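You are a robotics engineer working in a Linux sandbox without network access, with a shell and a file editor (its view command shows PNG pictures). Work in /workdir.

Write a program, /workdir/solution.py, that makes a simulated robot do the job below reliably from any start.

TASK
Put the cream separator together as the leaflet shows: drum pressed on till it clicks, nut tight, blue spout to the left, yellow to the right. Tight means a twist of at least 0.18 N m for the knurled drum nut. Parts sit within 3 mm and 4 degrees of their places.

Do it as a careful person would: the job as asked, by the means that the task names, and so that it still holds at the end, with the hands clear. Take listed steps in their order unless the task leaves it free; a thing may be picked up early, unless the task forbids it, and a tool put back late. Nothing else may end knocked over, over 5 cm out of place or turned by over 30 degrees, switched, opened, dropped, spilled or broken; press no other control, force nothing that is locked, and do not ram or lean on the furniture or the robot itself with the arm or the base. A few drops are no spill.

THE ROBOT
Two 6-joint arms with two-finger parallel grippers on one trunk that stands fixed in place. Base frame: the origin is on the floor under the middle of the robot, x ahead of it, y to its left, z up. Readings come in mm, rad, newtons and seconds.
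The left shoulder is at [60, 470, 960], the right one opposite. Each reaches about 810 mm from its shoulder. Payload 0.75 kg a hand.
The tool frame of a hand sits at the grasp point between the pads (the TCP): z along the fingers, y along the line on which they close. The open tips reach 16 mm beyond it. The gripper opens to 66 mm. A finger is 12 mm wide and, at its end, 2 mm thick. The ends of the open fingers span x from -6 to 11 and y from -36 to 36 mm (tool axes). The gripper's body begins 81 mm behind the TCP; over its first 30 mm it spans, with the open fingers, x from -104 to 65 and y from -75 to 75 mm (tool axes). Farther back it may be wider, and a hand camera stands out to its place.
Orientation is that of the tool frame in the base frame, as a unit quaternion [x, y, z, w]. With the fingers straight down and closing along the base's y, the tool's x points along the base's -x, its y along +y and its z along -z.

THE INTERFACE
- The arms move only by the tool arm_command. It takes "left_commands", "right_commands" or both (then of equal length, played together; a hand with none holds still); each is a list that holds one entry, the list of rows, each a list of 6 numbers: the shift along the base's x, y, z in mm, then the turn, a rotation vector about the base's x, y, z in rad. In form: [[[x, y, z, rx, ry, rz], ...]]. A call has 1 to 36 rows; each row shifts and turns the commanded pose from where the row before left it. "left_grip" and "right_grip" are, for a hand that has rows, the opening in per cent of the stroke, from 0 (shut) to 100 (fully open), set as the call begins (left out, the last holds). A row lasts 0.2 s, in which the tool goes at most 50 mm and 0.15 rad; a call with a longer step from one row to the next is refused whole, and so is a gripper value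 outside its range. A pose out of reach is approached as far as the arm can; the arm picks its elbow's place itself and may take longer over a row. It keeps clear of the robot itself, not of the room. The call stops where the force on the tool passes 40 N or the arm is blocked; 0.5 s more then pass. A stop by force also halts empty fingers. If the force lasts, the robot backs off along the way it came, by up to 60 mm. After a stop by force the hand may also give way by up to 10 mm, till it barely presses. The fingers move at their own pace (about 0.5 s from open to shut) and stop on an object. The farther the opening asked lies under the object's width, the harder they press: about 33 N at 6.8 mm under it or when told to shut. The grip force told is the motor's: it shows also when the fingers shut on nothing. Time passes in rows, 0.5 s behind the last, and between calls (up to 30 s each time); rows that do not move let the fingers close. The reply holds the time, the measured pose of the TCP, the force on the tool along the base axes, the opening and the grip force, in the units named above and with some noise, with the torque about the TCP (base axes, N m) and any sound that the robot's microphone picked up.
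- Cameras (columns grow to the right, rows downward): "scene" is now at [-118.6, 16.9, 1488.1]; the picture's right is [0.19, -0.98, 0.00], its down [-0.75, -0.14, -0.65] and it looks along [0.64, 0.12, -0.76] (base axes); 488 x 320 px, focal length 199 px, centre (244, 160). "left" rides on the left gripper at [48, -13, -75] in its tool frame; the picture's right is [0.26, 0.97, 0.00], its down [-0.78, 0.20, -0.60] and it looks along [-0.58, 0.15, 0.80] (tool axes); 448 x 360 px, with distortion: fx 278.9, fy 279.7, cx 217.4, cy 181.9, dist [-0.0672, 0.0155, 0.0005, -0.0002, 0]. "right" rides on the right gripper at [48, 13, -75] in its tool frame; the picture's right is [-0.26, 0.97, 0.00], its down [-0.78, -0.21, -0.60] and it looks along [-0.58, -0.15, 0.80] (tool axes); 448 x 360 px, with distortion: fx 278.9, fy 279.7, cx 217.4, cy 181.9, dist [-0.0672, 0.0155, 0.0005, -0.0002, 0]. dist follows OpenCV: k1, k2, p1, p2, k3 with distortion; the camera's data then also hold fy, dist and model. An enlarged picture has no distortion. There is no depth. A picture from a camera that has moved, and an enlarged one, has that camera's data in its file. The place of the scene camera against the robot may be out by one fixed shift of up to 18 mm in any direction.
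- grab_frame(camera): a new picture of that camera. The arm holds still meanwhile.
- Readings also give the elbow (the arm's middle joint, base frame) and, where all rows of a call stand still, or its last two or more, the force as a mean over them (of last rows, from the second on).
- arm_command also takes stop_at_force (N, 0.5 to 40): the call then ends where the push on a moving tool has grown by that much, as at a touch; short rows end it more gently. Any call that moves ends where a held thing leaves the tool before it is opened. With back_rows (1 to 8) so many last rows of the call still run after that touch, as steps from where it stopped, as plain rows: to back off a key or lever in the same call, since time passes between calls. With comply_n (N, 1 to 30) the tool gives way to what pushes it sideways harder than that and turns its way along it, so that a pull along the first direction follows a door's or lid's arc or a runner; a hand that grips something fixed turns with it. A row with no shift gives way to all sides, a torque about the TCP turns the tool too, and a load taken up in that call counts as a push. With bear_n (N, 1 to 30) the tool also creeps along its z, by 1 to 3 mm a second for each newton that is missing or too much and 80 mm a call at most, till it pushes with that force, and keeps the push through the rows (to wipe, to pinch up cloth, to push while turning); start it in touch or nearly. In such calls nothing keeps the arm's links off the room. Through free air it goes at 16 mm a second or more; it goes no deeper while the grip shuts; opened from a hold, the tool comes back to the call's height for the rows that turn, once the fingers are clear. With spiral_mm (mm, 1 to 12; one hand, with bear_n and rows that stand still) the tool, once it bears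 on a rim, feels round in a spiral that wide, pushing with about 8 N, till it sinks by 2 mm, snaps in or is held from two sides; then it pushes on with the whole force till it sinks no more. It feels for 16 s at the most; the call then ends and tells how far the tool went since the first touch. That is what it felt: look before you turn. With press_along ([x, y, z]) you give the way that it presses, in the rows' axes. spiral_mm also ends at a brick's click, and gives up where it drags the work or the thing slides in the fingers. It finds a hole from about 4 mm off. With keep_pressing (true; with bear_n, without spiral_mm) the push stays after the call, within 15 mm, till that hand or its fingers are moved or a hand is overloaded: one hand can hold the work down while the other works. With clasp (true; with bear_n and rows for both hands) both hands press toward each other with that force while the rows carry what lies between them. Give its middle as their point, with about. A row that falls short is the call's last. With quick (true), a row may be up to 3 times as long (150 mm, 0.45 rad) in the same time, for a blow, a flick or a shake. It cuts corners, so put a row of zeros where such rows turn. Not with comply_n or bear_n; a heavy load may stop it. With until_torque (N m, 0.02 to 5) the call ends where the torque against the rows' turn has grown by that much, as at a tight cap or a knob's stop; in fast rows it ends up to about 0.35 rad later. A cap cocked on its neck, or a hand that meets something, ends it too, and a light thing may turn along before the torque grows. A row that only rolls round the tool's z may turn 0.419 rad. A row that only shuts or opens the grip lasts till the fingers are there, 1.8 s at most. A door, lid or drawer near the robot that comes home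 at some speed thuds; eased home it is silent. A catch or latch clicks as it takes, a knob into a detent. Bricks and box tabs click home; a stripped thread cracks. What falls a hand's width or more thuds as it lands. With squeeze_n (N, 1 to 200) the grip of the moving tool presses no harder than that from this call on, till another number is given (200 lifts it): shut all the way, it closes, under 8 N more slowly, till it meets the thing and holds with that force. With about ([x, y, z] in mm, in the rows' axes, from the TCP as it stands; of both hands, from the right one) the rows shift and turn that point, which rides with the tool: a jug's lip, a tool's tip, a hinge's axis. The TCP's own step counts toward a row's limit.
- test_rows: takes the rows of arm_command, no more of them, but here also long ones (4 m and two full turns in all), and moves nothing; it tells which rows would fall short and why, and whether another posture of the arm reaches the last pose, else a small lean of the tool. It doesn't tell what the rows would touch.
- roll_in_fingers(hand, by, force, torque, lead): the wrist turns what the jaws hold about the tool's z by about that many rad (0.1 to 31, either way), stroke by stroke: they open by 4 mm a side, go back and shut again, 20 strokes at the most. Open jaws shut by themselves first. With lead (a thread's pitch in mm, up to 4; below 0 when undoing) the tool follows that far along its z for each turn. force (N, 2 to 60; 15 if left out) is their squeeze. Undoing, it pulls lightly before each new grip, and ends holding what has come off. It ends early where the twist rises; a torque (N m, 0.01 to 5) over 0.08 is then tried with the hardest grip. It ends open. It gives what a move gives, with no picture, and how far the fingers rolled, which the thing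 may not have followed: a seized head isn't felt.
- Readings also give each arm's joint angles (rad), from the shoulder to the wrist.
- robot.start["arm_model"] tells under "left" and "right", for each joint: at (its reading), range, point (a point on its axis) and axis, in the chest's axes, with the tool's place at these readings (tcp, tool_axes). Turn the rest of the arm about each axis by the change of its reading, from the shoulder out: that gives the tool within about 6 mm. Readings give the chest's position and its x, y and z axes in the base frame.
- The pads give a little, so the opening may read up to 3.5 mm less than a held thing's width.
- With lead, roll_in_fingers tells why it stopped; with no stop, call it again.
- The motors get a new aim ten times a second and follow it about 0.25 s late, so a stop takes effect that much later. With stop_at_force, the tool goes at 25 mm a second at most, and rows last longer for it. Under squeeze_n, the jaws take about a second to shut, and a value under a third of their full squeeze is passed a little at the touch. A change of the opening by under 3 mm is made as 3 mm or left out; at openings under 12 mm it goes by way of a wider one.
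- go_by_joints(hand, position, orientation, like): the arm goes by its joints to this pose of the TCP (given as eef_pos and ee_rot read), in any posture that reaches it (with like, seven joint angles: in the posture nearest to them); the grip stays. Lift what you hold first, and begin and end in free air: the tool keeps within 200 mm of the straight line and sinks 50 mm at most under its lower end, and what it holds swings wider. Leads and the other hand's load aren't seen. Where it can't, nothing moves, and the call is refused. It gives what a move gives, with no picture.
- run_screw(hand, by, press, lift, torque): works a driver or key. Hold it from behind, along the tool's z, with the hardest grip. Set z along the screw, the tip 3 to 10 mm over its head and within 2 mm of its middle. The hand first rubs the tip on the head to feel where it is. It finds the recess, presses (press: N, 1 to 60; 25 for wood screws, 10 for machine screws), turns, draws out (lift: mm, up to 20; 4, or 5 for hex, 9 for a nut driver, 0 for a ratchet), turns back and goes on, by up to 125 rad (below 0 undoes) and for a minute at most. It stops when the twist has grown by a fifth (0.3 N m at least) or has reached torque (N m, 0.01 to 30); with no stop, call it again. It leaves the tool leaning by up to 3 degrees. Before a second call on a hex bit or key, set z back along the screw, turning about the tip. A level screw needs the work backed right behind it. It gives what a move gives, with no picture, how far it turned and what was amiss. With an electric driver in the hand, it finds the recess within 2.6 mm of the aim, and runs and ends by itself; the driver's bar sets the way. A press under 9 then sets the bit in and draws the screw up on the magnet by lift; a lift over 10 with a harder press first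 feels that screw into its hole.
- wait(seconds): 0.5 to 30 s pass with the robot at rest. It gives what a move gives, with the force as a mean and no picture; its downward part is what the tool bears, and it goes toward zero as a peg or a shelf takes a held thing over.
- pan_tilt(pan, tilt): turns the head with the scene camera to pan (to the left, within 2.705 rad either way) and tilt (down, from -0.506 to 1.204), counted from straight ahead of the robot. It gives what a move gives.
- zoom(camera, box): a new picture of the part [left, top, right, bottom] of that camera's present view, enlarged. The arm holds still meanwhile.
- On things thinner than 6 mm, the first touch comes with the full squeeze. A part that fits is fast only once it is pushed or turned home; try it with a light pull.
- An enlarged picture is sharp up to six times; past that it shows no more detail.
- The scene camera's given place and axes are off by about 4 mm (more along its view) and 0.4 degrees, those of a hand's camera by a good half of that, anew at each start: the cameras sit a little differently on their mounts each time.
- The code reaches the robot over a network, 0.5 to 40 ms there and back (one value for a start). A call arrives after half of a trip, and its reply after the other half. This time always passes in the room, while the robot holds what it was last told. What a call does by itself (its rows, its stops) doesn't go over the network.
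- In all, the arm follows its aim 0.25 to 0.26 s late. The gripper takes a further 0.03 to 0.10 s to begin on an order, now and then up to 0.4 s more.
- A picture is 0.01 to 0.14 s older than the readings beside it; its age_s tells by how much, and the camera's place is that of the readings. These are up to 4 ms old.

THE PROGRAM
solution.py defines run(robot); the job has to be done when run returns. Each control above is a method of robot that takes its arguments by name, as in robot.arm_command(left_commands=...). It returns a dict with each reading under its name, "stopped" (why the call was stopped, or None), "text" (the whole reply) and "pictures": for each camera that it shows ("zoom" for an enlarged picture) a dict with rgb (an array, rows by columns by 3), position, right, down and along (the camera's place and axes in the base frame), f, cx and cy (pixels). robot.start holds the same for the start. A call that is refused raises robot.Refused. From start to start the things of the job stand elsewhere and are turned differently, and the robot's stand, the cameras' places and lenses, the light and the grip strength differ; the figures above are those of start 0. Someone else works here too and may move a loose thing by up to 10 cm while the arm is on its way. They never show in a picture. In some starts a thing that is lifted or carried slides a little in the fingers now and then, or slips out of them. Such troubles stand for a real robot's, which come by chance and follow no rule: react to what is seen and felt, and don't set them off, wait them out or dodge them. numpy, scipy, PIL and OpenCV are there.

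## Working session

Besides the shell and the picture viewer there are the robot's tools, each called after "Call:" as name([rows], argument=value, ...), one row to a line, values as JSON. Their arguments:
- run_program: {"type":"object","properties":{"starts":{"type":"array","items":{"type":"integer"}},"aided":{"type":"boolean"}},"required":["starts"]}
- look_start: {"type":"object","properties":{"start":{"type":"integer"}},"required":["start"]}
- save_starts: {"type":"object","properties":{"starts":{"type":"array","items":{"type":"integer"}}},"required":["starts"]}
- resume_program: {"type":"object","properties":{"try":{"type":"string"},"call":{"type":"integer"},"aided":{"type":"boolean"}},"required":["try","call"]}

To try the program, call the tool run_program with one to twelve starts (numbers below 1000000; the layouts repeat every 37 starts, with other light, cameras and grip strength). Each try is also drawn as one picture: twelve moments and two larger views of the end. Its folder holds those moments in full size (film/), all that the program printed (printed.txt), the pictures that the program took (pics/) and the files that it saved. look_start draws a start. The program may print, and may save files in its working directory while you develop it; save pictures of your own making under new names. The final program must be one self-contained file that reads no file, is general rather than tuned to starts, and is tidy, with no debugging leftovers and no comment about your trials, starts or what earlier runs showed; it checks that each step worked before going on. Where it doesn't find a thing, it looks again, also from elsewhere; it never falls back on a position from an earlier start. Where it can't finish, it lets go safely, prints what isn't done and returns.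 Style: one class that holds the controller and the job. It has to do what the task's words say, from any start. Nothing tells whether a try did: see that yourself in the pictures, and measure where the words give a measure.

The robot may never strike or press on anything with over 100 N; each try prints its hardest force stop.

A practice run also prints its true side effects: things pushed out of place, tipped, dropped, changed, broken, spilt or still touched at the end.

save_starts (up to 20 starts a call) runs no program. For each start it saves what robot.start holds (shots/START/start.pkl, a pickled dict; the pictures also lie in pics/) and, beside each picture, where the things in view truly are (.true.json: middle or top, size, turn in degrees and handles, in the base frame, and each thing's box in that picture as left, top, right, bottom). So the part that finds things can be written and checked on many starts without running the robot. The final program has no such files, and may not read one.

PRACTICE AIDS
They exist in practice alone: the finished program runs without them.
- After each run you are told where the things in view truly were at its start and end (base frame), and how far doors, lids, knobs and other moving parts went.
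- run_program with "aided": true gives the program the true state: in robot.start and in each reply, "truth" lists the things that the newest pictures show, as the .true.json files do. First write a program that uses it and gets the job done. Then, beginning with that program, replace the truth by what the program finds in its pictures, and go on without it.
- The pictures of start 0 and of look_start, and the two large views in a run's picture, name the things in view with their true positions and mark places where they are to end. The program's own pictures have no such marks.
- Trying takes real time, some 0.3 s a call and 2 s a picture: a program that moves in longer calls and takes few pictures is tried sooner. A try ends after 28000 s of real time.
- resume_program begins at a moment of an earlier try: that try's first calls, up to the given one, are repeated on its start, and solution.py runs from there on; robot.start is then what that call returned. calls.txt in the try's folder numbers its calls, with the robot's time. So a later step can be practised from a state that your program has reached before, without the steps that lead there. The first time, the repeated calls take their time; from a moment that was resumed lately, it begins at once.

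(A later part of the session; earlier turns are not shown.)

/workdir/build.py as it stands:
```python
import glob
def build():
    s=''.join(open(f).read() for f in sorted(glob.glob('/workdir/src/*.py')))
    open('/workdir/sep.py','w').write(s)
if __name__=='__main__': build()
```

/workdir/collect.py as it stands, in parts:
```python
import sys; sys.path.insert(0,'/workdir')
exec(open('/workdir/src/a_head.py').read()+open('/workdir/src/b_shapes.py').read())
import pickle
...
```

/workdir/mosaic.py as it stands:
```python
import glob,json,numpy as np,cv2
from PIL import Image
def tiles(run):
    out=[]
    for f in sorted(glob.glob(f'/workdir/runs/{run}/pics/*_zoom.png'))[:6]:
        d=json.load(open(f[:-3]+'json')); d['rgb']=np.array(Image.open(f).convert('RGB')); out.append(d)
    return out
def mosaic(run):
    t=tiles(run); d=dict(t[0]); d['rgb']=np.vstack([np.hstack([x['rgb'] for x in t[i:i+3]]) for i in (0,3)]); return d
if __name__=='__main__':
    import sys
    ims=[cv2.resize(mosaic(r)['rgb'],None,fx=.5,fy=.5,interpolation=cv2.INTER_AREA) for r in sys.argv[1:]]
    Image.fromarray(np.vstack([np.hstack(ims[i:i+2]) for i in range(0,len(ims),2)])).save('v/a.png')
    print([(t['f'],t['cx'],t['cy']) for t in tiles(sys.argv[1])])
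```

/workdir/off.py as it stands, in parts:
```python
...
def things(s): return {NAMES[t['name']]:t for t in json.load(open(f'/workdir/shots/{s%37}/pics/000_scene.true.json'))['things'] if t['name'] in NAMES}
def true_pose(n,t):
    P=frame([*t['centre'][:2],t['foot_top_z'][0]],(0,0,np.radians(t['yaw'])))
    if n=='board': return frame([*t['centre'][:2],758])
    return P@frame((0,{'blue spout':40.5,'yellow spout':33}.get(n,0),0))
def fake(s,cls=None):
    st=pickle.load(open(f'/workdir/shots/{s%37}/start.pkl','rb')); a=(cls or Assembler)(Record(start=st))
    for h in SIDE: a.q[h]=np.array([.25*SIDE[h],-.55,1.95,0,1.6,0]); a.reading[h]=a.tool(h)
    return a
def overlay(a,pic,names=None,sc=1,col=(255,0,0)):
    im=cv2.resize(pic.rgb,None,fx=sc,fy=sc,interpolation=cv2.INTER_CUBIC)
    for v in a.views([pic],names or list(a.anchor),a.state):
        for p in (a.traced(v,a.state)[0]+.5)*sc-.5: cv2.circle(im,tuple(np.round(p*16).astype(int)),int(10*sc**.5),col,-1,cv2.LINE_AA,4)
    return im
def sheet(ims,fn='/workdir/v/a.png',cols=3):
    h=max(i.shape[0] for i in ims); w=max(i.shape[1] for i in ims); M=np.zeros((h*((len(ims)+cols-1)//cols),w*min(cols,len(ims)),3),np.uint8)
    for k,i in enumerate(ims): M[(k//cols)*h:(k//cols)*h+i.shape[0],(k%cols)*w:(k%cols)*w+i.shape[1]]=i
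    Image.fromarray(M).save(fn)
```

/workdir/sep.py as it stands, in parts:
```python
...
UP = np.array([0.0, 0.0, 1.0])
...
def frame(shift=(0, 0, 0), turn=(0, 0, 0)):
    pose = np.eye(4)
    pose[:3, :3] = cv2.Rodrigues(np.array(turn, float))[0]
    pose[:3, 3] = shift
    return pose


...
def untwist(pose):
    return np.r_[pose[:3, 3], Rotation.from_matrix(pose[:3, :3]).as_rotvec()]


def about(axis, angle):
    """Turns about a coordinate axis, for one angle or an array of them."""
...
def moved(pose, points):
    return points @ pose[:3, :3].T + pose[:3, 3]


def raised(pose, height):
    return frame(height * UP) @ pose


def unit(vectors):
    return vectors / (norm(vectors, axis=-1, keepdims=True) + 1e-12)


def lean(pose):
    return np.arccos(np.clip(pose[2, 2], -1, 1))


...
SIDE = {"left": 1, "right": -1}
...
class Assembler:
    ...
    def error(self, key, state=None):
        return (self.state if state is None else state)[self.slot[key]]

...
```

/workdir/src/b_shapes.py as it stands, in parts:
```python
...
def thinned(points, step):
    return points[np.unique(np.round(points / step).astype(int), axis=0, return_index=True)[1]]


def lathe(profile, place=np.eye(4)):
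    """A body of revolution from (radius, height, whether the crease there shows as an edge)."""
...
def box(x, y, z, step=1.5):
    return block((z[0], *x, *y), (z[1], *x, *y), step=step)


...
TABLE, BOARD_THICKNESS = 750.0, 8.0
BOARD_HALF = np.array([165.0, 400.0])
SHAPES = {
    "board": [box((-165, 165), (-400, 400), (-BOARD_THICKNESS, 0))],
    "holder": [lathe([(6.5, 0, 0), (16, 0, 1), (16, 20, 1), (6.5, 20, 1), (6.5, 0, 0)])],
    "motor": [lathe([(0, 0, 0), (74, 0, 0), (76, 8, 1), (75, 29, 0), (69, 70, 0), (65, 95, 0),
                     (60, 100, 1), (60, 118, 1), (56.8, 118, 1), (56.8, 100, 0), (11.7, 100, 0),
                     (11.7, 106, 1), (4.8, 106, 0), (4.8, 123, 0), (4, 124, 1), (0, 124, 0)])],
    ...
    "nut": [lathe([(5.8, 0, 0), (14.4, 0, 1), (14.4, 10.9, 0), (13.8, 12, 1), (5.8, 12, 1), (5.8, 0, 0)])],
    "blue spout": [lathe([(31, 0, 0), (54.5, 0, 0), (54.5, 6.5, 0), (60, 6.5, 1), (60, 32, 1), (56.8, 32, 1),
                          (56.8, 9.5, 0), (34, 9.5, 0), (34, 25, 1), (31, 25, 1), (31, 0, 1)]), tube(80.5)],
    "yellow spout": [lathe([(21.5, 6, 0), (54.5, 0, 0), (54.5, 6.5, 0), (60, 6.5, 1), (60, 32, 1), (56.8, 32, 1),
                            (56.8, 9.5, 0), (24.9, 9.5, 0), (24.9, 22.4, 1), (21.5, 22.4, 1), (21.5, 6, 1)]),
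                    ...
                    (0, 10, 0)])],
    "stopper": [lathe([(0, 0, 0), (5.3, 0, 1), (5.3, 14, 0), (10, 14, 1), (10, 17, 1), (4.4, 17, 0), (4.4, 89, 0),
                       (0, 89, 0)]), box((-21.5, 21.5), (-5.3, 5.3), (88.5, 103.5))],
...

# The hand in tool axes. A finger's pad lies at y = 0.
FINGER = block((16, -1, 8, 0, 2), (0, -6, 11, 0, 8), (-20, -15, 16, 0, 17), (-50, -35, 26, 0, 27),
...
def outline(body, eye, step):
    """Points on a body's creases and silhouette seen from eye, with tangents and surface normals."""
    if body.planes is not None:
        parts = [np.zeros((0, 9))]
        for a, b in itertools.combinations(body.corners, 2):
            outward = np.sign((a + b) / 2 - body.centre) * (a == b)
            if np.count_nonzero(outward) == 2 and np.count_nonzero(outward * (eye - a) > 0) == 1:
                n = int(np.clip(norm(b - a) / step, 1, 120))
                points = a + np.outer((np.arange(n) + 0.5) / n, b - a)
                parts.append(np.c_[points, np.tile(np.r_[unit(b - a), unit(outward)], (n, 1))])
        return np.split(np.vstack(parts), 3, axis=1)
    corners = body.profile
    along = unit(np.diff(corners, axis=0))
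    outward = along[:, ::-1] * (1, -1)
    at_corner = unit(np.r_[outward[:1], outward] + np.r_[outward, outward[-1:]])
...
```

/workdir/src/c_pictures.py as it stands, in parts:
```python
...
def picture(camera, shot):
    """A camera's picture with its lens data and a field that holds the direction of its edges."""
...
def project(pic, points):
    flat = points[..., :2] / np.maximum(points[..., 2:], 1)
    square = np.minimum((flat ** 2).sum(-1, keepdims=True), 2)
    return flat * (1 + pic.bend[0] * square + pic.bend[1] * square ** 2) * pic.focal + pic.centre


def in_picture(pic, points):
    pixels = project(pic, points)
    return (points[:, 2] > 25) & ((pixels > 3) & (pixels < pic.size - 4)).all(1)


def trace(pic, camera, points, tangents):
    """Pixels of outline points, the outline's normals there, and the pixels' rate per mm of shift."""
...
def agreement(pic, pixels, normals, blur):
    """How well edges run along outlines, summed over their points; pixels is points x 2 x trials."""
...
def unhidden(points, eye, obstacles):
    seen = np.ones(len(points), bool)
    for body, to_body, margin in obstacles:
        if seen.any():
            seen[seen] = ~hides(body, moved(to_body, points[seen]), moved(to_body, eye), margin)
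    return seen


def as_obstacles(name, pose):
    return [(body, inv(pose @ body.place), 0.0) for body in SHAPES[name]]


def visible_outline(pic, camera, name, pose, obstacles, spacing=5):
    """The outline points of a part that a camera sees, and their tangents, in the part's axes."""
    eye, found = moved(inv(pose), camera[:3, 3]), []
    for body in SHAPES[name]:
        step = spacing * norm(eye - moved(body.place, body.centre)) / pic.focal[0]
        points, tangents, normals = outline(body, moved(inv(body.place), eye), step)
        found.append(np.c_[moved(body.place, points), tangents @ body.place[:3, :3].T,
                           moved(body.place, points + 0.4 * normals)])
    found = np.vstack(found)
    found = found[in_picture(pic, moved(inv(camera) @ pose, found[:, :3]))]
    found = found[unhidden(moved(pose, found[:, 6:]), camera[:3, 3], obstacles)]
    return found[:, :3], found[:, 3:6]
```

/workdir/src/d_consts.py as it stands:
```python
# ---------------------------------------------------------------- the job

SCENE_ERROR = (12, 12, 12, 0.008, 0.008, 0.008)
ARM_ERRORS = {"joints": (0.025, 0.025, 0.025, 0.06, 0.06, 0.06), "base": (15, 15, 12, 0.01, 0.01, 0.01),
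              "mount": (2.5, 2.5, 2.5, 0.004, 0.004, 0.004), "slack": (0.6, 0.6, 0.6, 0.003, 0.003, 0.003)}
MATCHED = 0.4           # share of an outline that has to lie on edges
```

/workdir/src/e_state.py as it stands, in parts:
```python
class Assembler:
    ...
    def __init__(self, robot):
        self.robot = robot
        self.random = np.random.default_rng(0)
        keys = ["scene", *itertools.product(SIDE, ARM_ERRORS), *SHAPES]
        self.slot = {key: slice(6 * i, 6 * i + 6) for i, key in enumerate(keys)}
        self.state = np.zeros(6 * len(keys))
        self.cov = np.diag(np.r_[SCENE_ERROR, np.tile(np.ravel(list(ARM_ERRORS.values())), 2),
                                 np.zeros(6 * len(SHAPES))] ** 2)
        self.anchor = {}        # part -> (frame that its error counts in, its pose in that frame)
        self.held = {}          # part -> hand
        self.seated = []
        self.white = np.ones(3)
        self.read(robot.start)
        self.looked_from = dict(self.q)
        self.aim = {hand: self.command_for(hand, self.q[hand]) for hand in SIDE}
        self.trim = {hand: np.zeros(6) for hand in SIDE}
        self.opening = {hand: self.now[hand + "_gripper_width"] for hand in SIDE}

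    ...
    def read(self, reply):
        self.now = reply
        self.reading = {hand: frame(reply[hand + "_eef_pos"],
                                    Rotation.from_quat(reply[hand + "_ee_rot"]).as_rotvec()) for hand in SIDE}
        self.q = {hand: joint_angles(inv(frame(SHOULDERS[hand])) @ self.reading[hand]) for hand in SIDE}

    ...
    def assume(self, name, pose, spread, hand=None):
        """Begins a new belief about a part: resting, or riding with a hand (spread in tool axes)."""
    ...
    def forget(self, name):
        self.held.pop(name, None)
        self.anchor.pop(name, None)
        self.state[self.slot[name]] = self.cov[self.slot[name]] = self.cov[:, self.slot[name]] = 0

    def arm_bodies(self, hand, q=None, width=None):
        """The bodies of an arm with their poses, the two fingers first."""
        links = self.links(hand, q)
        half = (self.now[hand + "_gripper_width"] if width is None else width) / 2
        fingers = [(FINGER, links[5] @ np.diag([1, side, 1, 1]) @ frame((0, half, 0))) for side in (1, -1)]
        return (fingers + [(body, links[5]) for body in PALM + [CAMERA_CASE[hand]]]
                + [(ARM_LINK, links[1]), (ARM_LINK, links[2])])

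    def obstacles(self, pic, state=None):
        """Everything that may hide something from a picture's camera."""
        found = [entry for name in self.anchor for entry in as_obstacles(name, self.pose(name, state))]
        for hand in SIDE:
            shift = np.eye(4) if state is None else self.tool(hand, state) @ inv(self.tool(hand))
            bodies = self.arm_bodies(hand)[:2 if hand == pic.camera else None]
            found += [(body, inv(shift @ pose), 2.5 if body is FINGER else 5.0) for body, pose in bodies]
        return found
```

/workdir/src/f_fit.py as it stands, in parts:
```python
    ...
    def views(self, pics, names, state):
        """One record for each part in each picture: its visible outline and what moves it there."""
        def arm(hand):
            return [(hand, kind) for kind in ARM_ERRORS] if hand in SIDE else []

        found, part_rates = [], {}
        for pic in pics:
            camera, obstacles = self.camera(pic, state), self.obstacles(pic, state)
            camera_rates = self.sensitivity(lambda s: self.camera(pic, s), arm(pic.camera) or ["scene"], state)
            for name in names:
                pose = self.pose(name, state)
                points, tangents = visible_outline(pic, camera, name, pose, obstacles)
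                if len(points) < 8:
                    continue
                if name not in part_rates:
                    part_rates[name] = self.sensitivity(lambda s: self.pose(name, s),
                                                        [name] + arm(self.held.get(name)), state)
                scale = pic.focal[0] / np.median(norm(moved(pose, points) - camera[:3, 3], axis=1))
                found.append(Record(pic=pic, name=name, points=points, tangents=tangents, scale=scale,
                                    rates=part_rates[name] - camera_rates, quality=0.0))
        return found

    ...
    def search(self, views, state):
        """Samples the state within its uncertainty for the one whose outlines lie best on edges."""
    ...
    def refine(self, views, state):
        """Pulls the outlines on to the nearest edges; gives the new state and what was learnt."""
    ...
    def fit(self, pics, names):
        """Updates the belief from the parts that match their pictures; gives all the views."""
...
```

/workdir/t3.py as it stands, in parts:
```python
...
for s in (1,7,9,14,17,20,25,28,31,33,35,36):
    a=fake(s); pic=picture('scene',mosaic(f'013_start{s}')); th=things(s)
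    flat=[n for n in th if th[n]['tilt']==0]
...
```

```bash
cd /workdir; python - <<'E'
s=open('src/b_shapes.py').read()
s=s.replace('''    "holder": [lathe([(6.5, 0, 0), (16, 0, 1), (16, 20, 1), (6.5, 20, 1), (6.5, 0, 0)])],''','''    "leaflet": [box((0, 2), (-211, 211), (0, 300), 3)],
    "holder": [lathe([(6.5, 0, 0), (18, 0, 1), (18, 20, 1), (6.5, 20, 1), (6.5, 0, 0)])],''')
s=s.replace('''[box((-165, 165), (-400, 400), (-BOARD_THICKNESS, 0))]''','''[box((-165, 165), (-400, 400), (-BOARD_THICKNESS, 0), 20)]''')
a=s.index('    "stopper": [lathe'); b=s.index('}\n',a)
s=s[:a]+'''    "stopper": [lathe([(0, 0, 0), (5.5, 0, 1), (5.5, 14.5, 0), (10, 14.5, 1), (10, 18, 1), (4.5, 18, 0), (4.5, 88, 0),
                       (0, 88, 0)]), box((-21.3, 21.3), (-5.4, 5.4), (88.3, 103.4))],
'''+s[b:]
s=s.replace('''# The hand in tool axes''','''SKINS = {name: np.vstack([body.skin for body in bodies]) for name, bodies in SHAPES.items()}
SPARSE = {name: thinned(skin, 5) for name, skin in SKINS.items()}
ROUND = [name for name, bodies in SHAPES.items() if len(bodies) == 1 and bodies[0].planes is None]

# The hand in tool axes''')
open('src/b_shapes.py','w').write(s)
s=open('src/c_pictures.py').read()
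s=s.replace("def visible_outline(pic, camera, name, pose, obstacles, spacing=5):","def visible_outline(pic, camera, bodies, pose, obstacles, spacing=5):").replace("    for body in SHAPES[name]:\n        step","    for body in bodies:\n        step")
s=s.replace('''def as_obstacles(name, pose):
    return [(body, inv(pose @ body.place), 0.0) for body in SHAPES[name]]''','''def as_obstacles(bodies, pose):
    return [(body, inv(pose @ body.place), 0.0) for body in bodies]''')
open('src/c_pictures.py','w').write(s)
s=open('src/e_state.py').read()
s=s.replace("as_obstacles(name, self.pose(name, state))","as_obstacles(SHAPES[name], self.pose(name, state))").replace("        self.white = np.ones(3)\n","")
open('src/e_state.py','w').write(s)
s=open('src/f_fit.py').read()
s=s.replace("visible_outline(pic, camera, name, pose, obstacles)","visible_outline(pic, camera, SHAPES[name], pose, obstacles)")
open('src/f_fit.py','w').write(s)
s=open('src/d_consts.py').read()
s=s.replace('''MATCHED =''','''# Log colours against the board's: brightness, red over blue, green over both.
COLOURS = {"motor": (0.34, -0.44, -0.05), "drum": (-0.35, -0.44, -0.08), "cone": (-0.54, -0.65, 0.35),
           "cover": (-0.28, -0.3, -0.04), "nut": (-0.3, 0.4, 0.13), "blue spout": (-0.41, -1.06, -0.11),
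           "yellow spout": (-0.32, 0.46, 0.27), "chamber": (0.19, -0.46, -0.04), "float": (0.5, -0.56, -0.08),
           "bowl": (-0.22, -0.48, -0.05), "stopper": (-1.1, -0.5, -0.08), "leaflet": (0.3, -0.5, -0.06)}
MATCHED =''')
open('src/d_consts.py','w').write(s)
E
cat > src/g_find.py <<'E'
    # ------------------------------------------------------------ finding things

    def ground(self, points):
        """The height of the board or the table under the points."""
        if "board" not in self.anchor:
            return np.full(points.shape[:-1], TABLE + BOARD_THICKNESS)
        on_board = (abs(points[..., :2] - self.pose("board")[:2, 3]) < BOARD_HALF).all(-1)
        return TABLE + BOARD_THICKNESS * on_board

    def resting(self, name, spot, attitude):
        """The pose of a part with its middle over a spot, lowered on to the ground."""
        pose = frame((*(spot[:2] - moved(attitude, SHAPES[name][0].centre)[:2]), 0)) @ attitude
        points = moved(pose, SPARSE[name])
        return raised(pose, self.ground(spot) - moved(pose, SKINS[name])[:, 2].min()
                      if np.ptp(self.ground(points)) == 0 else (self.ground(points) - points[:, 2]).max())

    def colour(self, pic, name, state):
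        camera = self.camera(pic, state)
        points = moved(self.pose(name, state), SPARSE[name][::len(SPARSE[name]) // 500 + 1])
        points = points + unit(camera[:3, 3] - points)
        points = points[in_picture(pic, moved(inv(camera), points))]
        points = points[unhidden(points, camera[:3, 3], self.obstacles(pic, state))]
        if len(points) < 5:
            return None
        columns, rows = project(pic, moved(inv(camera), points)).round().astype(int).T
        red, green, blue = np.log(np.median(pic.rgb[rows, columns], 0) + 1.0)
        return np.array([(red + green + blue) / 3, red - blue, green - (red + blue) / 2])

    def colour_match(self, pic, name, state):
        colour, board = (self.colour(pic, key, state) if key in self.anchor else None for key in (name, "board"))
        if colour is None or board is None:
            return 1.0
        return 1 / (1 + norm((colour - board - COLOURS[name]) / (0.8, 0.6, 0.25)) ** 4)

    def unexplained(self, pic):
        """The picture without the edges of the things that are known already."""
        to_camera, covered = inv(self.camera(pic)), np.zeros(pic.field.shape, np.uint8)
        bodies = [(body, self.pose(name)) for name in self.anchor if name != "board" for body in SHAPES[name]]
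        for hand in SIDE:
            bodies += self.arm_bodies(hand)[:2 if hand == pic.camera else None]
        for body, pose in bodies:
            points = moved(to_camera @ pose, body.skin[::len(body.skin) // 1500 + 1])
            points = points[(points[:, 2] > 25) & (abs(points[:, :2]).max(1) < 1.3 * points[:, 2])]
            if len(points):
                cv2.fillConvexPoly(covered, cv2.convexHull(project(pic, points).round().astype(np.int32)), 1)
        field = pic.field * (cv2.dilate(covered, np.ones((5, 5))) == 0)
        return Record(**{**vars(pic), "field": field, "blurred": {}})

    def proposals(self, pic, name, attitudes, low, high):
        """The likeliest resting poses of a part within a rectangle, best first."""
        pic, camera, found = self.unexplained(pic), self.camera(pic), []
        bodies = SHAPES[name][:1] if name.endswith("spout") else SHAPES[name]
        counts = np.ceil((high - low) / 160).astype(int)
        cell = (high - low) / counts
        offsets = np.stack(np.meshgrid(*(np.arange(-c / 2, c / 2, 4) for c in cell), [0]), -1).reshape(-1, 3)
        for index, attitude in itertools.product(np.ndindex(*counts), attitudes):
            spot = np.r_[low + (np.array(index) + 0.5) * cell, 0]
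            pose = frame(spot - moved(attitude, bodies[0].centre)) @ attitude
            pose = raised(pose, self.ground(spot) - moved(pose, SPARSE[name])[:, 2].min())
            points, tangents = visible_outline(pic, camera, bodies, pose, as_obstacles(bodies, pose), 7)
            if len(points) < 8:
                continue
            points = moved(pose, points)
            normals = trace(pic, camera, points, tangents @ pose[:3, :3].T)[1]
            shifts = offsets + np.outer(self.ground(spot + offsets) - self.ground(spot), UP)
            local = (moved(inv(camera), points).astype(np.float32)[:, None]
                     + (shifts @ camera[:3, :3]).astype(np.float32))
            scores = agreement(pic, project(pic, local).transpose(0, 2, 1), normals, 2.5) / (len(points) + 10)
            for _ in range(2):
                best = scores.argmax()
                found.append((scores[best], spot + offsets[best], attitude))
                scores[norm(offsets - offsets[best], axis=1) < 25] = -1
        chosen = []
        for _, spot, attitude in sorted(found, key=lambda entry: -entry[0]):
            if len(chosen) < 10 and all(norm(spot - other) > 15 or abs(attitude - turned).max() > 0.5
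                                        for other, turned in chosen):
                chosen.append((spot, attitude))
        return chosen

    def spout_heading(self, pic, name, pose):
        """The pose of a spout, turned so that its tube lies where the picture shows one."""
        def score(trial):
            points, tangents = visible_outline(pic, camera, SHAPES[name][1:], trial,
                                               as_obstacles(SHAPES[name], trial), 3)
            pixels, normals, _ = trace(pic, camera, moved(trial, points), tangents @ trial[:3, :3].T)
            return agreement(pic, pixels[..., None], normals, 2.5)[0] / (len(points) + 10)

        camera = self.camera(pic)
        return max(pose @ about(2, np.radians(np.arange(0, 360, 3))), key=score)

    def guesses(self, pic, name, spot, attitude):
        """Poses near a proposal with their spreads: lying level, and propped on something."""
        pose = self.resting(name, spot, attitude)
        spin = 0.0 if name in ROUND and abs(attitude[2, 2]) > 0.99 else 0.1
        if name.endswith("spout"):
            pose = self.spout_heading(pic, name, pose)
        level = raised(pose, self.ground(spot) - moved(pose, SKINS[name])[:, 2].min())
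        if abs(attitude[2, 2]) < 0.99 and name != "leaflet":
            return [(pose, (5, 5, 4, 0.15, 0.15, 0.1))]
        found = [(level, (5, 5, 0.3, 0.003, 0.003, spin))]
        if name in COLOURS and "board" in self.anchor and name != "leaflet":
            away = spot[:2] - self.pose("board")[:2, 3]
            beyond = abs(away) - BOARD_HALF
            foot = norm(SKINS[name][moved(attitude, SKINS[name])[:, 2] < 1 + moved(
                attitude, SKINS[name])[:, 2].min(), :2], axis=1).max()
            if -10 < beyond.max() < foot + 10:
                outward = np.r_[np.sign(away) * (beyond == beyond.max()), 0]
                slope = np.arctan(BOARD_THICKNESS / (foot + max(beyond.max(), 0)))
                tipped = frame(turn=slope * np.cross(UP, outward)) @ frame(turn=untwist(pose)[3:])
                found.append((self.resting(name, spot, tipped), (5, 5, 2, 0.08, 0.08, spin)))
        return found

    def find(self, name, pics, attitudes, low, high):
        """Searches a rectangle for a part; the first picture proposes, all of them judge."""
        self.forget(name)
        best, most = None, 0.0
        for spot, attitude in self.proposals(pics[0], name, attitudes, low, high):
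            for pose, spread in self.guesses(pics[0], name, spot, attitude):
                self.assume(name, pose, spread)
                views = self.views(pics, [name], self.state)
                if views:
                    state = self.search(views, self.state)
                    views = self.views(pics, [name], state)
                if views:
                    state, _ = self.refine(views, state)
                    count = sum(len(view.points) for view in views)
                    quality = (sum(view.quality * len(view.points) for view in views) / count
                               * self.colour_match(pics[0], name, state))
                    evidence = (quality - 0.35) * np.sqrt(count)
                    if quality > 0.45 and evidence > max(most, 1.0):
                        best, most = (self.pose(name, state), spread), evidence
                self.forget(name)
        if best:
            self.assume(name, best[0], np.array(best[1]) * 0.6)
            self.fit(pics, [name])
        return most

E
cat > t4.py <<'E'
from off import *
ims=[]
for s in map(int,sys.argv[1:]):
    a=fake(s); pic=picture('scene',mosaic(f'013_start{s}')); th=things(s); t0=time.time(); I=[np.eye(4)]
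    e=a.find('motor',[pic],I,np.array([380,-300.]),np.array([720,300.])); m=a.pose('motor')[:2,3]
    a.cov[:]=fake(s).cov; a.state[:6]=0; M=frame((*m,758)); a.assume('motor',M,[0]*6); a.assume('board',M@frame((-50,0,0)),[2,2,0,0,0,0]); a.assume('holder',M@frame((40,149,0)),[2,2,0,0,0,0])
    v=a.fit([pic],['motor','board','holder']); b=a.pose('board')[:2,3]; off=true_pose('motor',th['motor'])[:3,3]-a.pose('motor')[:3,3]
    out=f'{s} mot{e:.1f} {[round(float(x.quality),2) for x in v]} {(a.pose("holder")-M)[:2,3]}'
    for n in ('leaflet','bowl','yellow spout','blue spout','chamber','drum','cover','cone','float','nut','stopper'):
        lo,hi=b-(215,530),b+(310,530); att=I
        if n=='leaflet': att=about(2,np.radians(np.arange(-24,25,3)))@about(1,.53); lo,hi=b+(220,-500),b+(440,200)
        if n=='stopper': att=about(2,np.radians(np.arange(0,180,20)))
        t=time.time(); e=a.find(n,[pic],att,lo,hi)
        if n=='stopper' and e<2:
            e=a.find(n,[pic],[about(2,y)@about(0,1.62)@about(2,r) for y in np.radians(np.arange(0,360,15)) for r in (0,1.05,2.1)],lo,hi)
        out+=f' {n[:3]}{e:.1f}'
        if e and n in th:
            X=moved(a.pose(n),SKINS[n]); L=SKINS[n]; c=moved(a.pose(n),(L.max(0)+L.min(0))/2); err=norm(c+off-th[n]['centre']); dt=np.degrees(lean(a.pose(n)))-th[n]['tilt']
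            dy=(np.degrees(untwist(a.pose(n))[5])-th[n]['yaw']+90)%180-90 if n not in ROUND else 0
            if err>2 or abs(dt)>2 or abs(dy)>2: out+=f'(!{err:.1f},{dt:.0f},{dy:.0f})'
    print(out,'%.0fs %.0fs'%(time.time()-t0,time.time()-t)); ims.append(cv2.resize(overlay(a,pic),None,fx=.5,fy=.5,interpolation=cv2.INTER_AREA))
sheet(ims,cols=2)
E
python t4.py 1 7 9 14 17 20 25 28 31 33 35 36
```

```text
1 mot8.2 [0.87, 0.84, 0.72] [ 39.99 145.67] lea0.0 bow0.0 yel0.0 blu0.0 cha3.6(!407.7,0,0) dru0.0 cov0.0 con0.0 flo0.0 nut0.0 sto0.0 18s 10s
7 mot9.3 [0.9, 0.74, 0.7] [ 40.19 146.06] lea0.0 bow0.0 yel0.0 blu0.0 cha4.2(!434.1,0,0) dru1.7 cov0.0 con0.0 flo0.0 nut0.0 sto0.0 19s 11s
9 mot9.7 [0.87, 0.74, 0.64] [ 39.65 145.29] lea0.0 bow0.0 yel0.0 blu0.0 cha3.7(!448.7,0,0) dru0.0 cov0.0 con0.0 flo0.0 nut0.0 sto0.0 22s 13s
14 mot9.0 [0.86, 0.85, 0.74] [ 39.98 145.27] lea0.0 bow0.0 yel0.0 blu0.0 cha3.6(!408.8,0,0) dru0.0 cov0.0 con0.0 flo0.0 nut1.4 sto0.0 20s 12s
17 mot9.1 [0.87, 0.84, 0.64] [ 39.9  145.32] lea0.0 bow0.0 yel0.0 blu0.0 cha4.2(!461.5,0,0) dru0.0 cov0.0 con0.0 flo0.0 nut1.1 sto0.0 20s 12s
20 mot9.2 [0.88, 0.7, 0.73] [ 40.11 145.42] lea0.0 bow2.1 yel0.0 blu0.0 cha3.8(!408.5,0,0) dru0.0 cov0.0 con2.1(!3.2,-1,0) flo0.0 nut0.0 sto0.0 18s 11s
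25 mot8.8 [0.87, 0.8, 0.66] [ 40.05 146.11] lea0.0 bow0.0 yel0.0 blu0.0 cha3.8(!407.7,0,0) dru0.0 cov0.0 con0.0 flo0.0 nut0.0 sto0.0 20s 12s
28 mot9.7 [0.88, 0.69, 0.52] [ 40.03 146.28] lea0.0 bow0.0 yel0.0 blu0.0 cha3.8(!420.8,0,0) dru0.0 cov1.5(!4.0,1,0) con1.8(!3.1,-1,0) flo0.0 nut0.0 sto0.0 19s 12s
31 mot9.1 [0.88, 0.74, 0.76] [ 39.96 145.45] lea0.0 bow0.0 yel0.0 blu0.0 cha3.9(!404.6,0,0) dru0.0 cov0.0 con0.0 flo0.0 nut0.0 sto0.0 18s 11s
33 mot8.3 [0.8, 0.55, 0.82] [ 38.   145.04] lea0.0 bow0.0 yel0.0 blu0.0 cha0.0 dru0.0 cov0.0 con0.0 flo0.0 nut0.0 sto0.0 17s 10s
35 mot9.8 [0.87, 0.78, 0.6] [ 39.94 146.2 ] lea1.8 bow0.0 yel2.2 blu0.0 cha3.6(!408.2,0,0) dru0.0 cov3.1 con0.0 flo0.0 nut1.5 sto0.0 21s 13s
36 mot9.7 [0.84, 0.57, 0.69] [ 38.83 145.07] lea0.0 bow0.0 yel0.0 blu0.0 cha0.0 dru0.0 cov0.0 con0.0 flo0.0 nut0.0 sto0.0 21s 13s
```

```bash
cd /workdir; cat > t5.py <<'E'
from off import *
s=7; a=fake(s); pic=picture('scene',mosaic(f'013_start{s}')); th=things(s); I=[np.eye(4)]
e=a.find('motor',[pic],I,np.array([380,-300.]),np.array([720,300.])); m=a.pose('motor')[:2,3]
a.cov[:]=fake(s).cov; a.state[:6]=0; M=frame((*m,758)); a.assume('motor',M,[0]*6); a.assume('board',M@frame((-50,0,0)),[2,2,0,0,0,0]); a.assume('holder',M@frame((40,145,0)),[2,2,0,0,0,0])
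v=a.fit([pic],['motor','board','holder']); b=a.pose('board')[:2,3]; print(m,b,a.error('scene'))
n='bowl'; print(th[n]['centre'])
for spot,att in a.proposals(pic,n,I,b-(215,530),b+(310,530))[:4]:
    for pose,sp in a.guesses(pic,n,spot,att):
        a.assume(n,pose,sp); v=a.views([pic],[n],a.state); st=a.search(v,a.state); v=a.views([pic],[n],st); st,_=a.refine(v,st); print(spot,pose[:3,3],v[0].quality,len(v[0].points),a.colour(pic,n,st),a.colour(pic,'board',st)); a.forget(n)
E
python t5.py
```

```text
[ 556.5  -114.27] [ 506.98 -114.11] [-2.01  9.33  8.6   0.01  0.   -0.01]
[580.0, 173.0, 800.0]
[570.48 185.04   0.  ] [570.48 185.04 758.  ] 0.774250923520549 358 [4.46 0.09 0.04] [4.15 0.   0.03]
[523.23 169.04   0.  ] [523.23 169.04 758.  ] 0.21516446657187432 370 [4.51 0.26 0.04] [4.15 0.03 0.08]
[395.98  49.61   0.  ] [395.98  49.61 758.  ] 0.15732809481103932 388 [4.76 0.39 0.09] [4.18 0.08 0.05]
[614.48 197.04   0.  ] [614.48 197.04 758.  ] 0.18840249342972776 362 [ 4.65 -0.15  0.03] [4.14 0.03 0.05]
```

```bash
cd /workdir; python - <<'E'
s=open('src/b_shapes.py').read()
s=s.replace('''    return points[np.unique(np.round(points / step).astype(int), axis=0, return_index=True)[1]]''','''    """About one point for each cube of the given size, in shuffled order."""
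    kept = np.unique(np.round(points / step).astype(int), axis=0, return_index=True)[1]
    return points[np.random.default_rng(0).permutation(kept)]''')
open('src/b_shapes.py','w').write(s)
s=open('src/g_find.py').read()
s=s.replace("SPARSE[name][::len(SPARSE[name]) // 500 + 1]","SPARSE[name][:600]")
open('src/g_find.py','w').write(s)
E
sed -i 's/(40,149,0)/(40,145,0)/' t4.py; python t4.py 1 7 9 14 17 20 25 28 31 33 35 36
```

```text
1 mot8.2 [0.86, 0.84, 0.72] [ 39.98 145.59] lea0.0 bow0.0 yel0.0 blu0.0 cha3.8(!407.7,0,0) dru0.0 cov0.0 con0.0 flo0.0 nut0.0 sto0.0 18s 11s
7 mot9.3 [0.9, 0.74, 0.73] [ 39.68 145.01] lea0.0 bow0.0 yel0.0 blu0.0 cha4.1(!434.0,0,0) dru0.0 cov0.0 con0.0 flo0.0 nut0.0 sto0.0 20s 12s
9 mot9.7 [0.87, 0.74, 0.65] [ 39.6  145.09] lea0.0 bow0.0 yel0.0 blu0.0 cha3.8(!448.7,0,0) dru0.0 cov0.0 con0.0 flo0.0 nut0.0 sto0.0 21s 13s
14 mot9.0 [0.86, 0.85, 0.75] [ 40.  145.1] lea0.0 bow0.0 yel0.0 blu0.0 cha3.6(!408.8,0,0) dru0.0 cov0.0 con0.0 flo0.0 nut1.0 sto0.0 20s 12s
17 mot9.1 [0.87, 0.84, 0.65] [ 39.83 145.13] lea0.0 bow0.0 yel2.7 blu0.0 cha4.3(!461.5,0,0) dru0.0 cov0.0 con0.0 flo0.0 nut1.6 sto0.0 21s 12s
20 mot9.2 [0.89, 0.7, 0.75] [ 40.1  145.08] lea1.8 bow2.0 yel2.3(!3.1,0,-1) blu0.0 cha3.8(!408.7,0,0) dru0.0 cov0.0 con1.5(!3.1,-1,0) flo0.0 nut0.0 sto0.0 19s 11s
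25 mot8.8 [0.87, 0.8, 0.67] [ 40.08 145.25] lea0.0 bow0.0 yel0.0 blu0.0 cha4.0(!407.8,0,0) dru0.0 cov0.0 con0.0 flo0.0 nut0.0 sto0.0 19s 11s
28 mot9.7 [0.89, 0.66, 0.52] [ 39.73 146.02] lea1.4 bow0.0 yel0.0 blu0.0 cha3.7(!420.9,0,0) dru0.0 cov2.4(!3.8,1,0) con2.2(!3.1,-1,0) flo0.0 nut1.2 sto0.0 21s 13s
31 mot9.1 [0.88, 0.74, 0.77] [ 40.02 145.15] lea0.0 bow0.0 yel0.0 blu0.0 cha4.0(!404.7,0,0) dru0.0 cov0.0 con0.0 flo0.0 nut0.0 sto0.0 19s 11s
33 mot8.3 [0.8, 0.56, 0.82] [ 38.06 144.06] lea0.0 bow0.0 yel0.0 blu0.0 cha0.0 dru0.0 cov0.0 con0.0 flo0.0 nut0.0 sto0.0 19s 11s
35 mot9.8 [0.87, 0.78, 0.62] [ 39.5  145.77] lea1.5 bow0.0 yel1.8 blu0.0 cha3.5(!408.2,0,0) dru0.0 cov3.8 con0.0 flo0.0 nut1.3 sto0.0 20s 12s
36 mot9.7 [0.87, 0.72, 0.64] [ 39.3  144.71] lea0.0 bow0.0 yel0.0 blu0.0 cha3.6(!409.1,0,0) dru0.0 cov2.4 con0.0 flo0.0 nut0.0 sto0.0 21s 13s
```

```bash
cd /workdir; sed -i 's/(-BOARD_THICKNESS, 0), 20)/(-BOARD_THICKNESS, 0), 6)/' src/b_shapes.py; python t4.py 1 7 9 14 17 20 25 28 31 33 35 36
```

```text
1 mot8.2 [0.86, 0.84, 0.72] [ 39.98 145.59] lea7.1 bow8.3(!2.2,0,0) yel7.4 blu5.5 cha7.4 dru3.4 cov3.1 con1.2 flo2.2 nut2.2 sto1.1(!8.8,9,-75) 17s 10s
7 mot9.3 [0.9, 0.74, 0.73] [ 39.68 145.01] lea6.3 bow7.9 yel8.2 blu6.1 cha7.9 dru4.1 cov3.8 con2.5 flo2.8 nut2.2 sto3.1 8s 1s
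9 mot9.7 [0.87, 0.74, 0.65] [ 39.6  145.09] lea5.9 bow7.9 yel8.0 blu6.9 cha7.6 dru4.1 cov3.9 con4.7(!2.5,-0,0) flo3.8 nut2.4 sto3.6 9s 1s
14 mot9.0 [0.86, 0.85, 0.75] [ 40.  145.1] lea6.7 bow6.0(!5.1,1,0) yel8.4 blu6.1 cha7.9 dru4.2 cov2.9 con2.1 flo2.0 nut2.2 sto0.0 18s 10s
17 mot9.1 [0.87, 0.84, 0.65] [ 39.83 145.13] lea5.9 bow8.0 yel8.8 blu6.3 cha7.4 dru2.9 cov3.0 con2.4 flo2.6 nut2.2 sto2.4(!3.0,1,-30) 16s 9s
20 mot9.2 [0.89, 0.7, 0.75] [ 40.1  145.08] lea6.0 bow7.7 yel8.6(!3.1,0,-1) blu5.4 cha7.6 dru3.7 cov3.1 con3.9(!3.3,-1,0) flo2.4 nut1.9 sto3.1 8s 1s
25 mot8.8 [0.87, 0.8, 0.67] [ 40.08 145.25] lea5.7 bow8.4 yel7.9 blu5.9 cha7.7 dru3.9 cov3.1 con1.9 flo2.1 nut2.1 sto0.0 15s 8s
28 mot9.7 [0.89, 0.66, 0.52] [ 39.73 146.02] lea6.1 bow7.2 yel7.9 blu6.3 cha7.9 dru4.0 cov4.0(!3.8,1,0) con4.2(!2.9,-1,0) flo2.7 nut2.3 sto3.0 8s 1s
31 mot9.1 [0.88, 0.74, 0.77] [ 40.02 145.15] lea6.5 bow6.2 yel8.5 blu5.9 cha7.6 dru3.9 cov2.4 con3.2 flo3.3 nut2.4 sto2.2(!0.4,0,-3) 8s 1s
33 mot8.3 [0.8, 0.56, 0.82] [ 38.06 144.06] lea6.6 bow2.6 yel7.3 blu5.0(!2.5,0,-2) cha7.8 dru3.8 cov3.4 con3.4(!2.9,-1,0) flo2.0 nut1.6 sto2.1(!3.8,0,-5) 8s 1s
35 mot9.8 [0.87, 0.78, 0.62] [ 39.5  145.77] lea6.6 bow7.4 yel8.1 blu6.6 cha7.7 dru4.0 cov4.1 con2.4 flo3.1 nut1.6 sto3.1 9s 1s
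36 mot9.7 [0.87, 0.72, 0.64] [ 39.3  144.71] lea7.3 bow7.2 yel7.9 blu6.8 cha8.0 dru4.2 cov3.8 con2.9 flo3.6 nut1.8 sto3.0 9s 1s
```

```bash
cd /workdir; python - <<'E'
s=open('src/b_shapes.py').read()
s=s.replace('''            if np.count_nonzero(outward) == 2 and np.count_nonzero(outward * (eye - a) > 0) == 1:''','''            facing = np.count_nonzero(outward * (eye - a) > 0)
            if np.count_nonzero(outward) == 2 and (facing == 1 or facing == 2 and body.size > 300):''')
open('src/b_shapes.py','w').write(s)
E
cat > t5.py <<'E'
from off import *
ims=[]
for s in (20,33,14,1):
  a=fake(s); pic=picture('scene',mosaic(f'013_start{s}')); th=things(s); I=[np.eye(4)]
  e=a.find('motor',[pic],I,np.array([380,-300.]),np.array([720,300.])); m=a.pose('motor')[:2,3]
  a.cov[:]=fake(s).cov; a.state[:6]=0; M=frame((*m,758)); a.assume('motor',M,[0]*6); a.assume('board',M@frame((-50,0,0)),[2,2,0,0,0,0]); a.assume('holder',M@frame((40,145,0)),[2,2,0,0,0,0])
  v=a.fit([pic],['motor','board','holder']); b=a.pose('board')[:2,3]; print(s,b-m,a.error('scene')*[1,1,1,57,57,57],np.sqrt(np.diag(a.cov)[:6])*[1,1,1,57,57,57],[round(float(x.quality),2) for x in v])
  im=overlay(a,pic,sc=3)
  for c in ((-165,400,0),(-165,-400,0),(165,-400,0),(-165,0,0)):
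    u=project(pic,moved(inv(a.camera(pic))@a.pose('board'),np.array(c))).astype(int)*3; ims.append(im[u[1]-100:u[1]+100,u[0]-180:u[0]+180])
sheet(ims,cols=4)
E
python t5.py
```

```text
20 [-49.58  -0.09] [ 2.03 -0.32 11.79 -0.09 -0.2   0.05] [2.11 1.43 0.54 0.09 0.13 0.04] [0.89, 0.57, 0.75]
33 [-50.25   0.02] [-3.56  9.37 -7.31  0.59  0.16 -0.08] [2.02 1.25 0.62 0.08 0.13 0.04] [0.88, 0.61, 0.81]
14 [-50.38  -0.03] [ -6.19  21.99 -13.66   0.18   0.19  -0.14] [1.67 1.11 0.39 0.07 0.11 0.03] [0.87, 0.71, 0.75]
1 [-50.61   0.06] [ 4.03  2.83  4.31  0.14 -0.18 -0.24] [1.81 1.24 0.71 0.08 0.12 0.04] [0.87, 0.63, 0.75]
```

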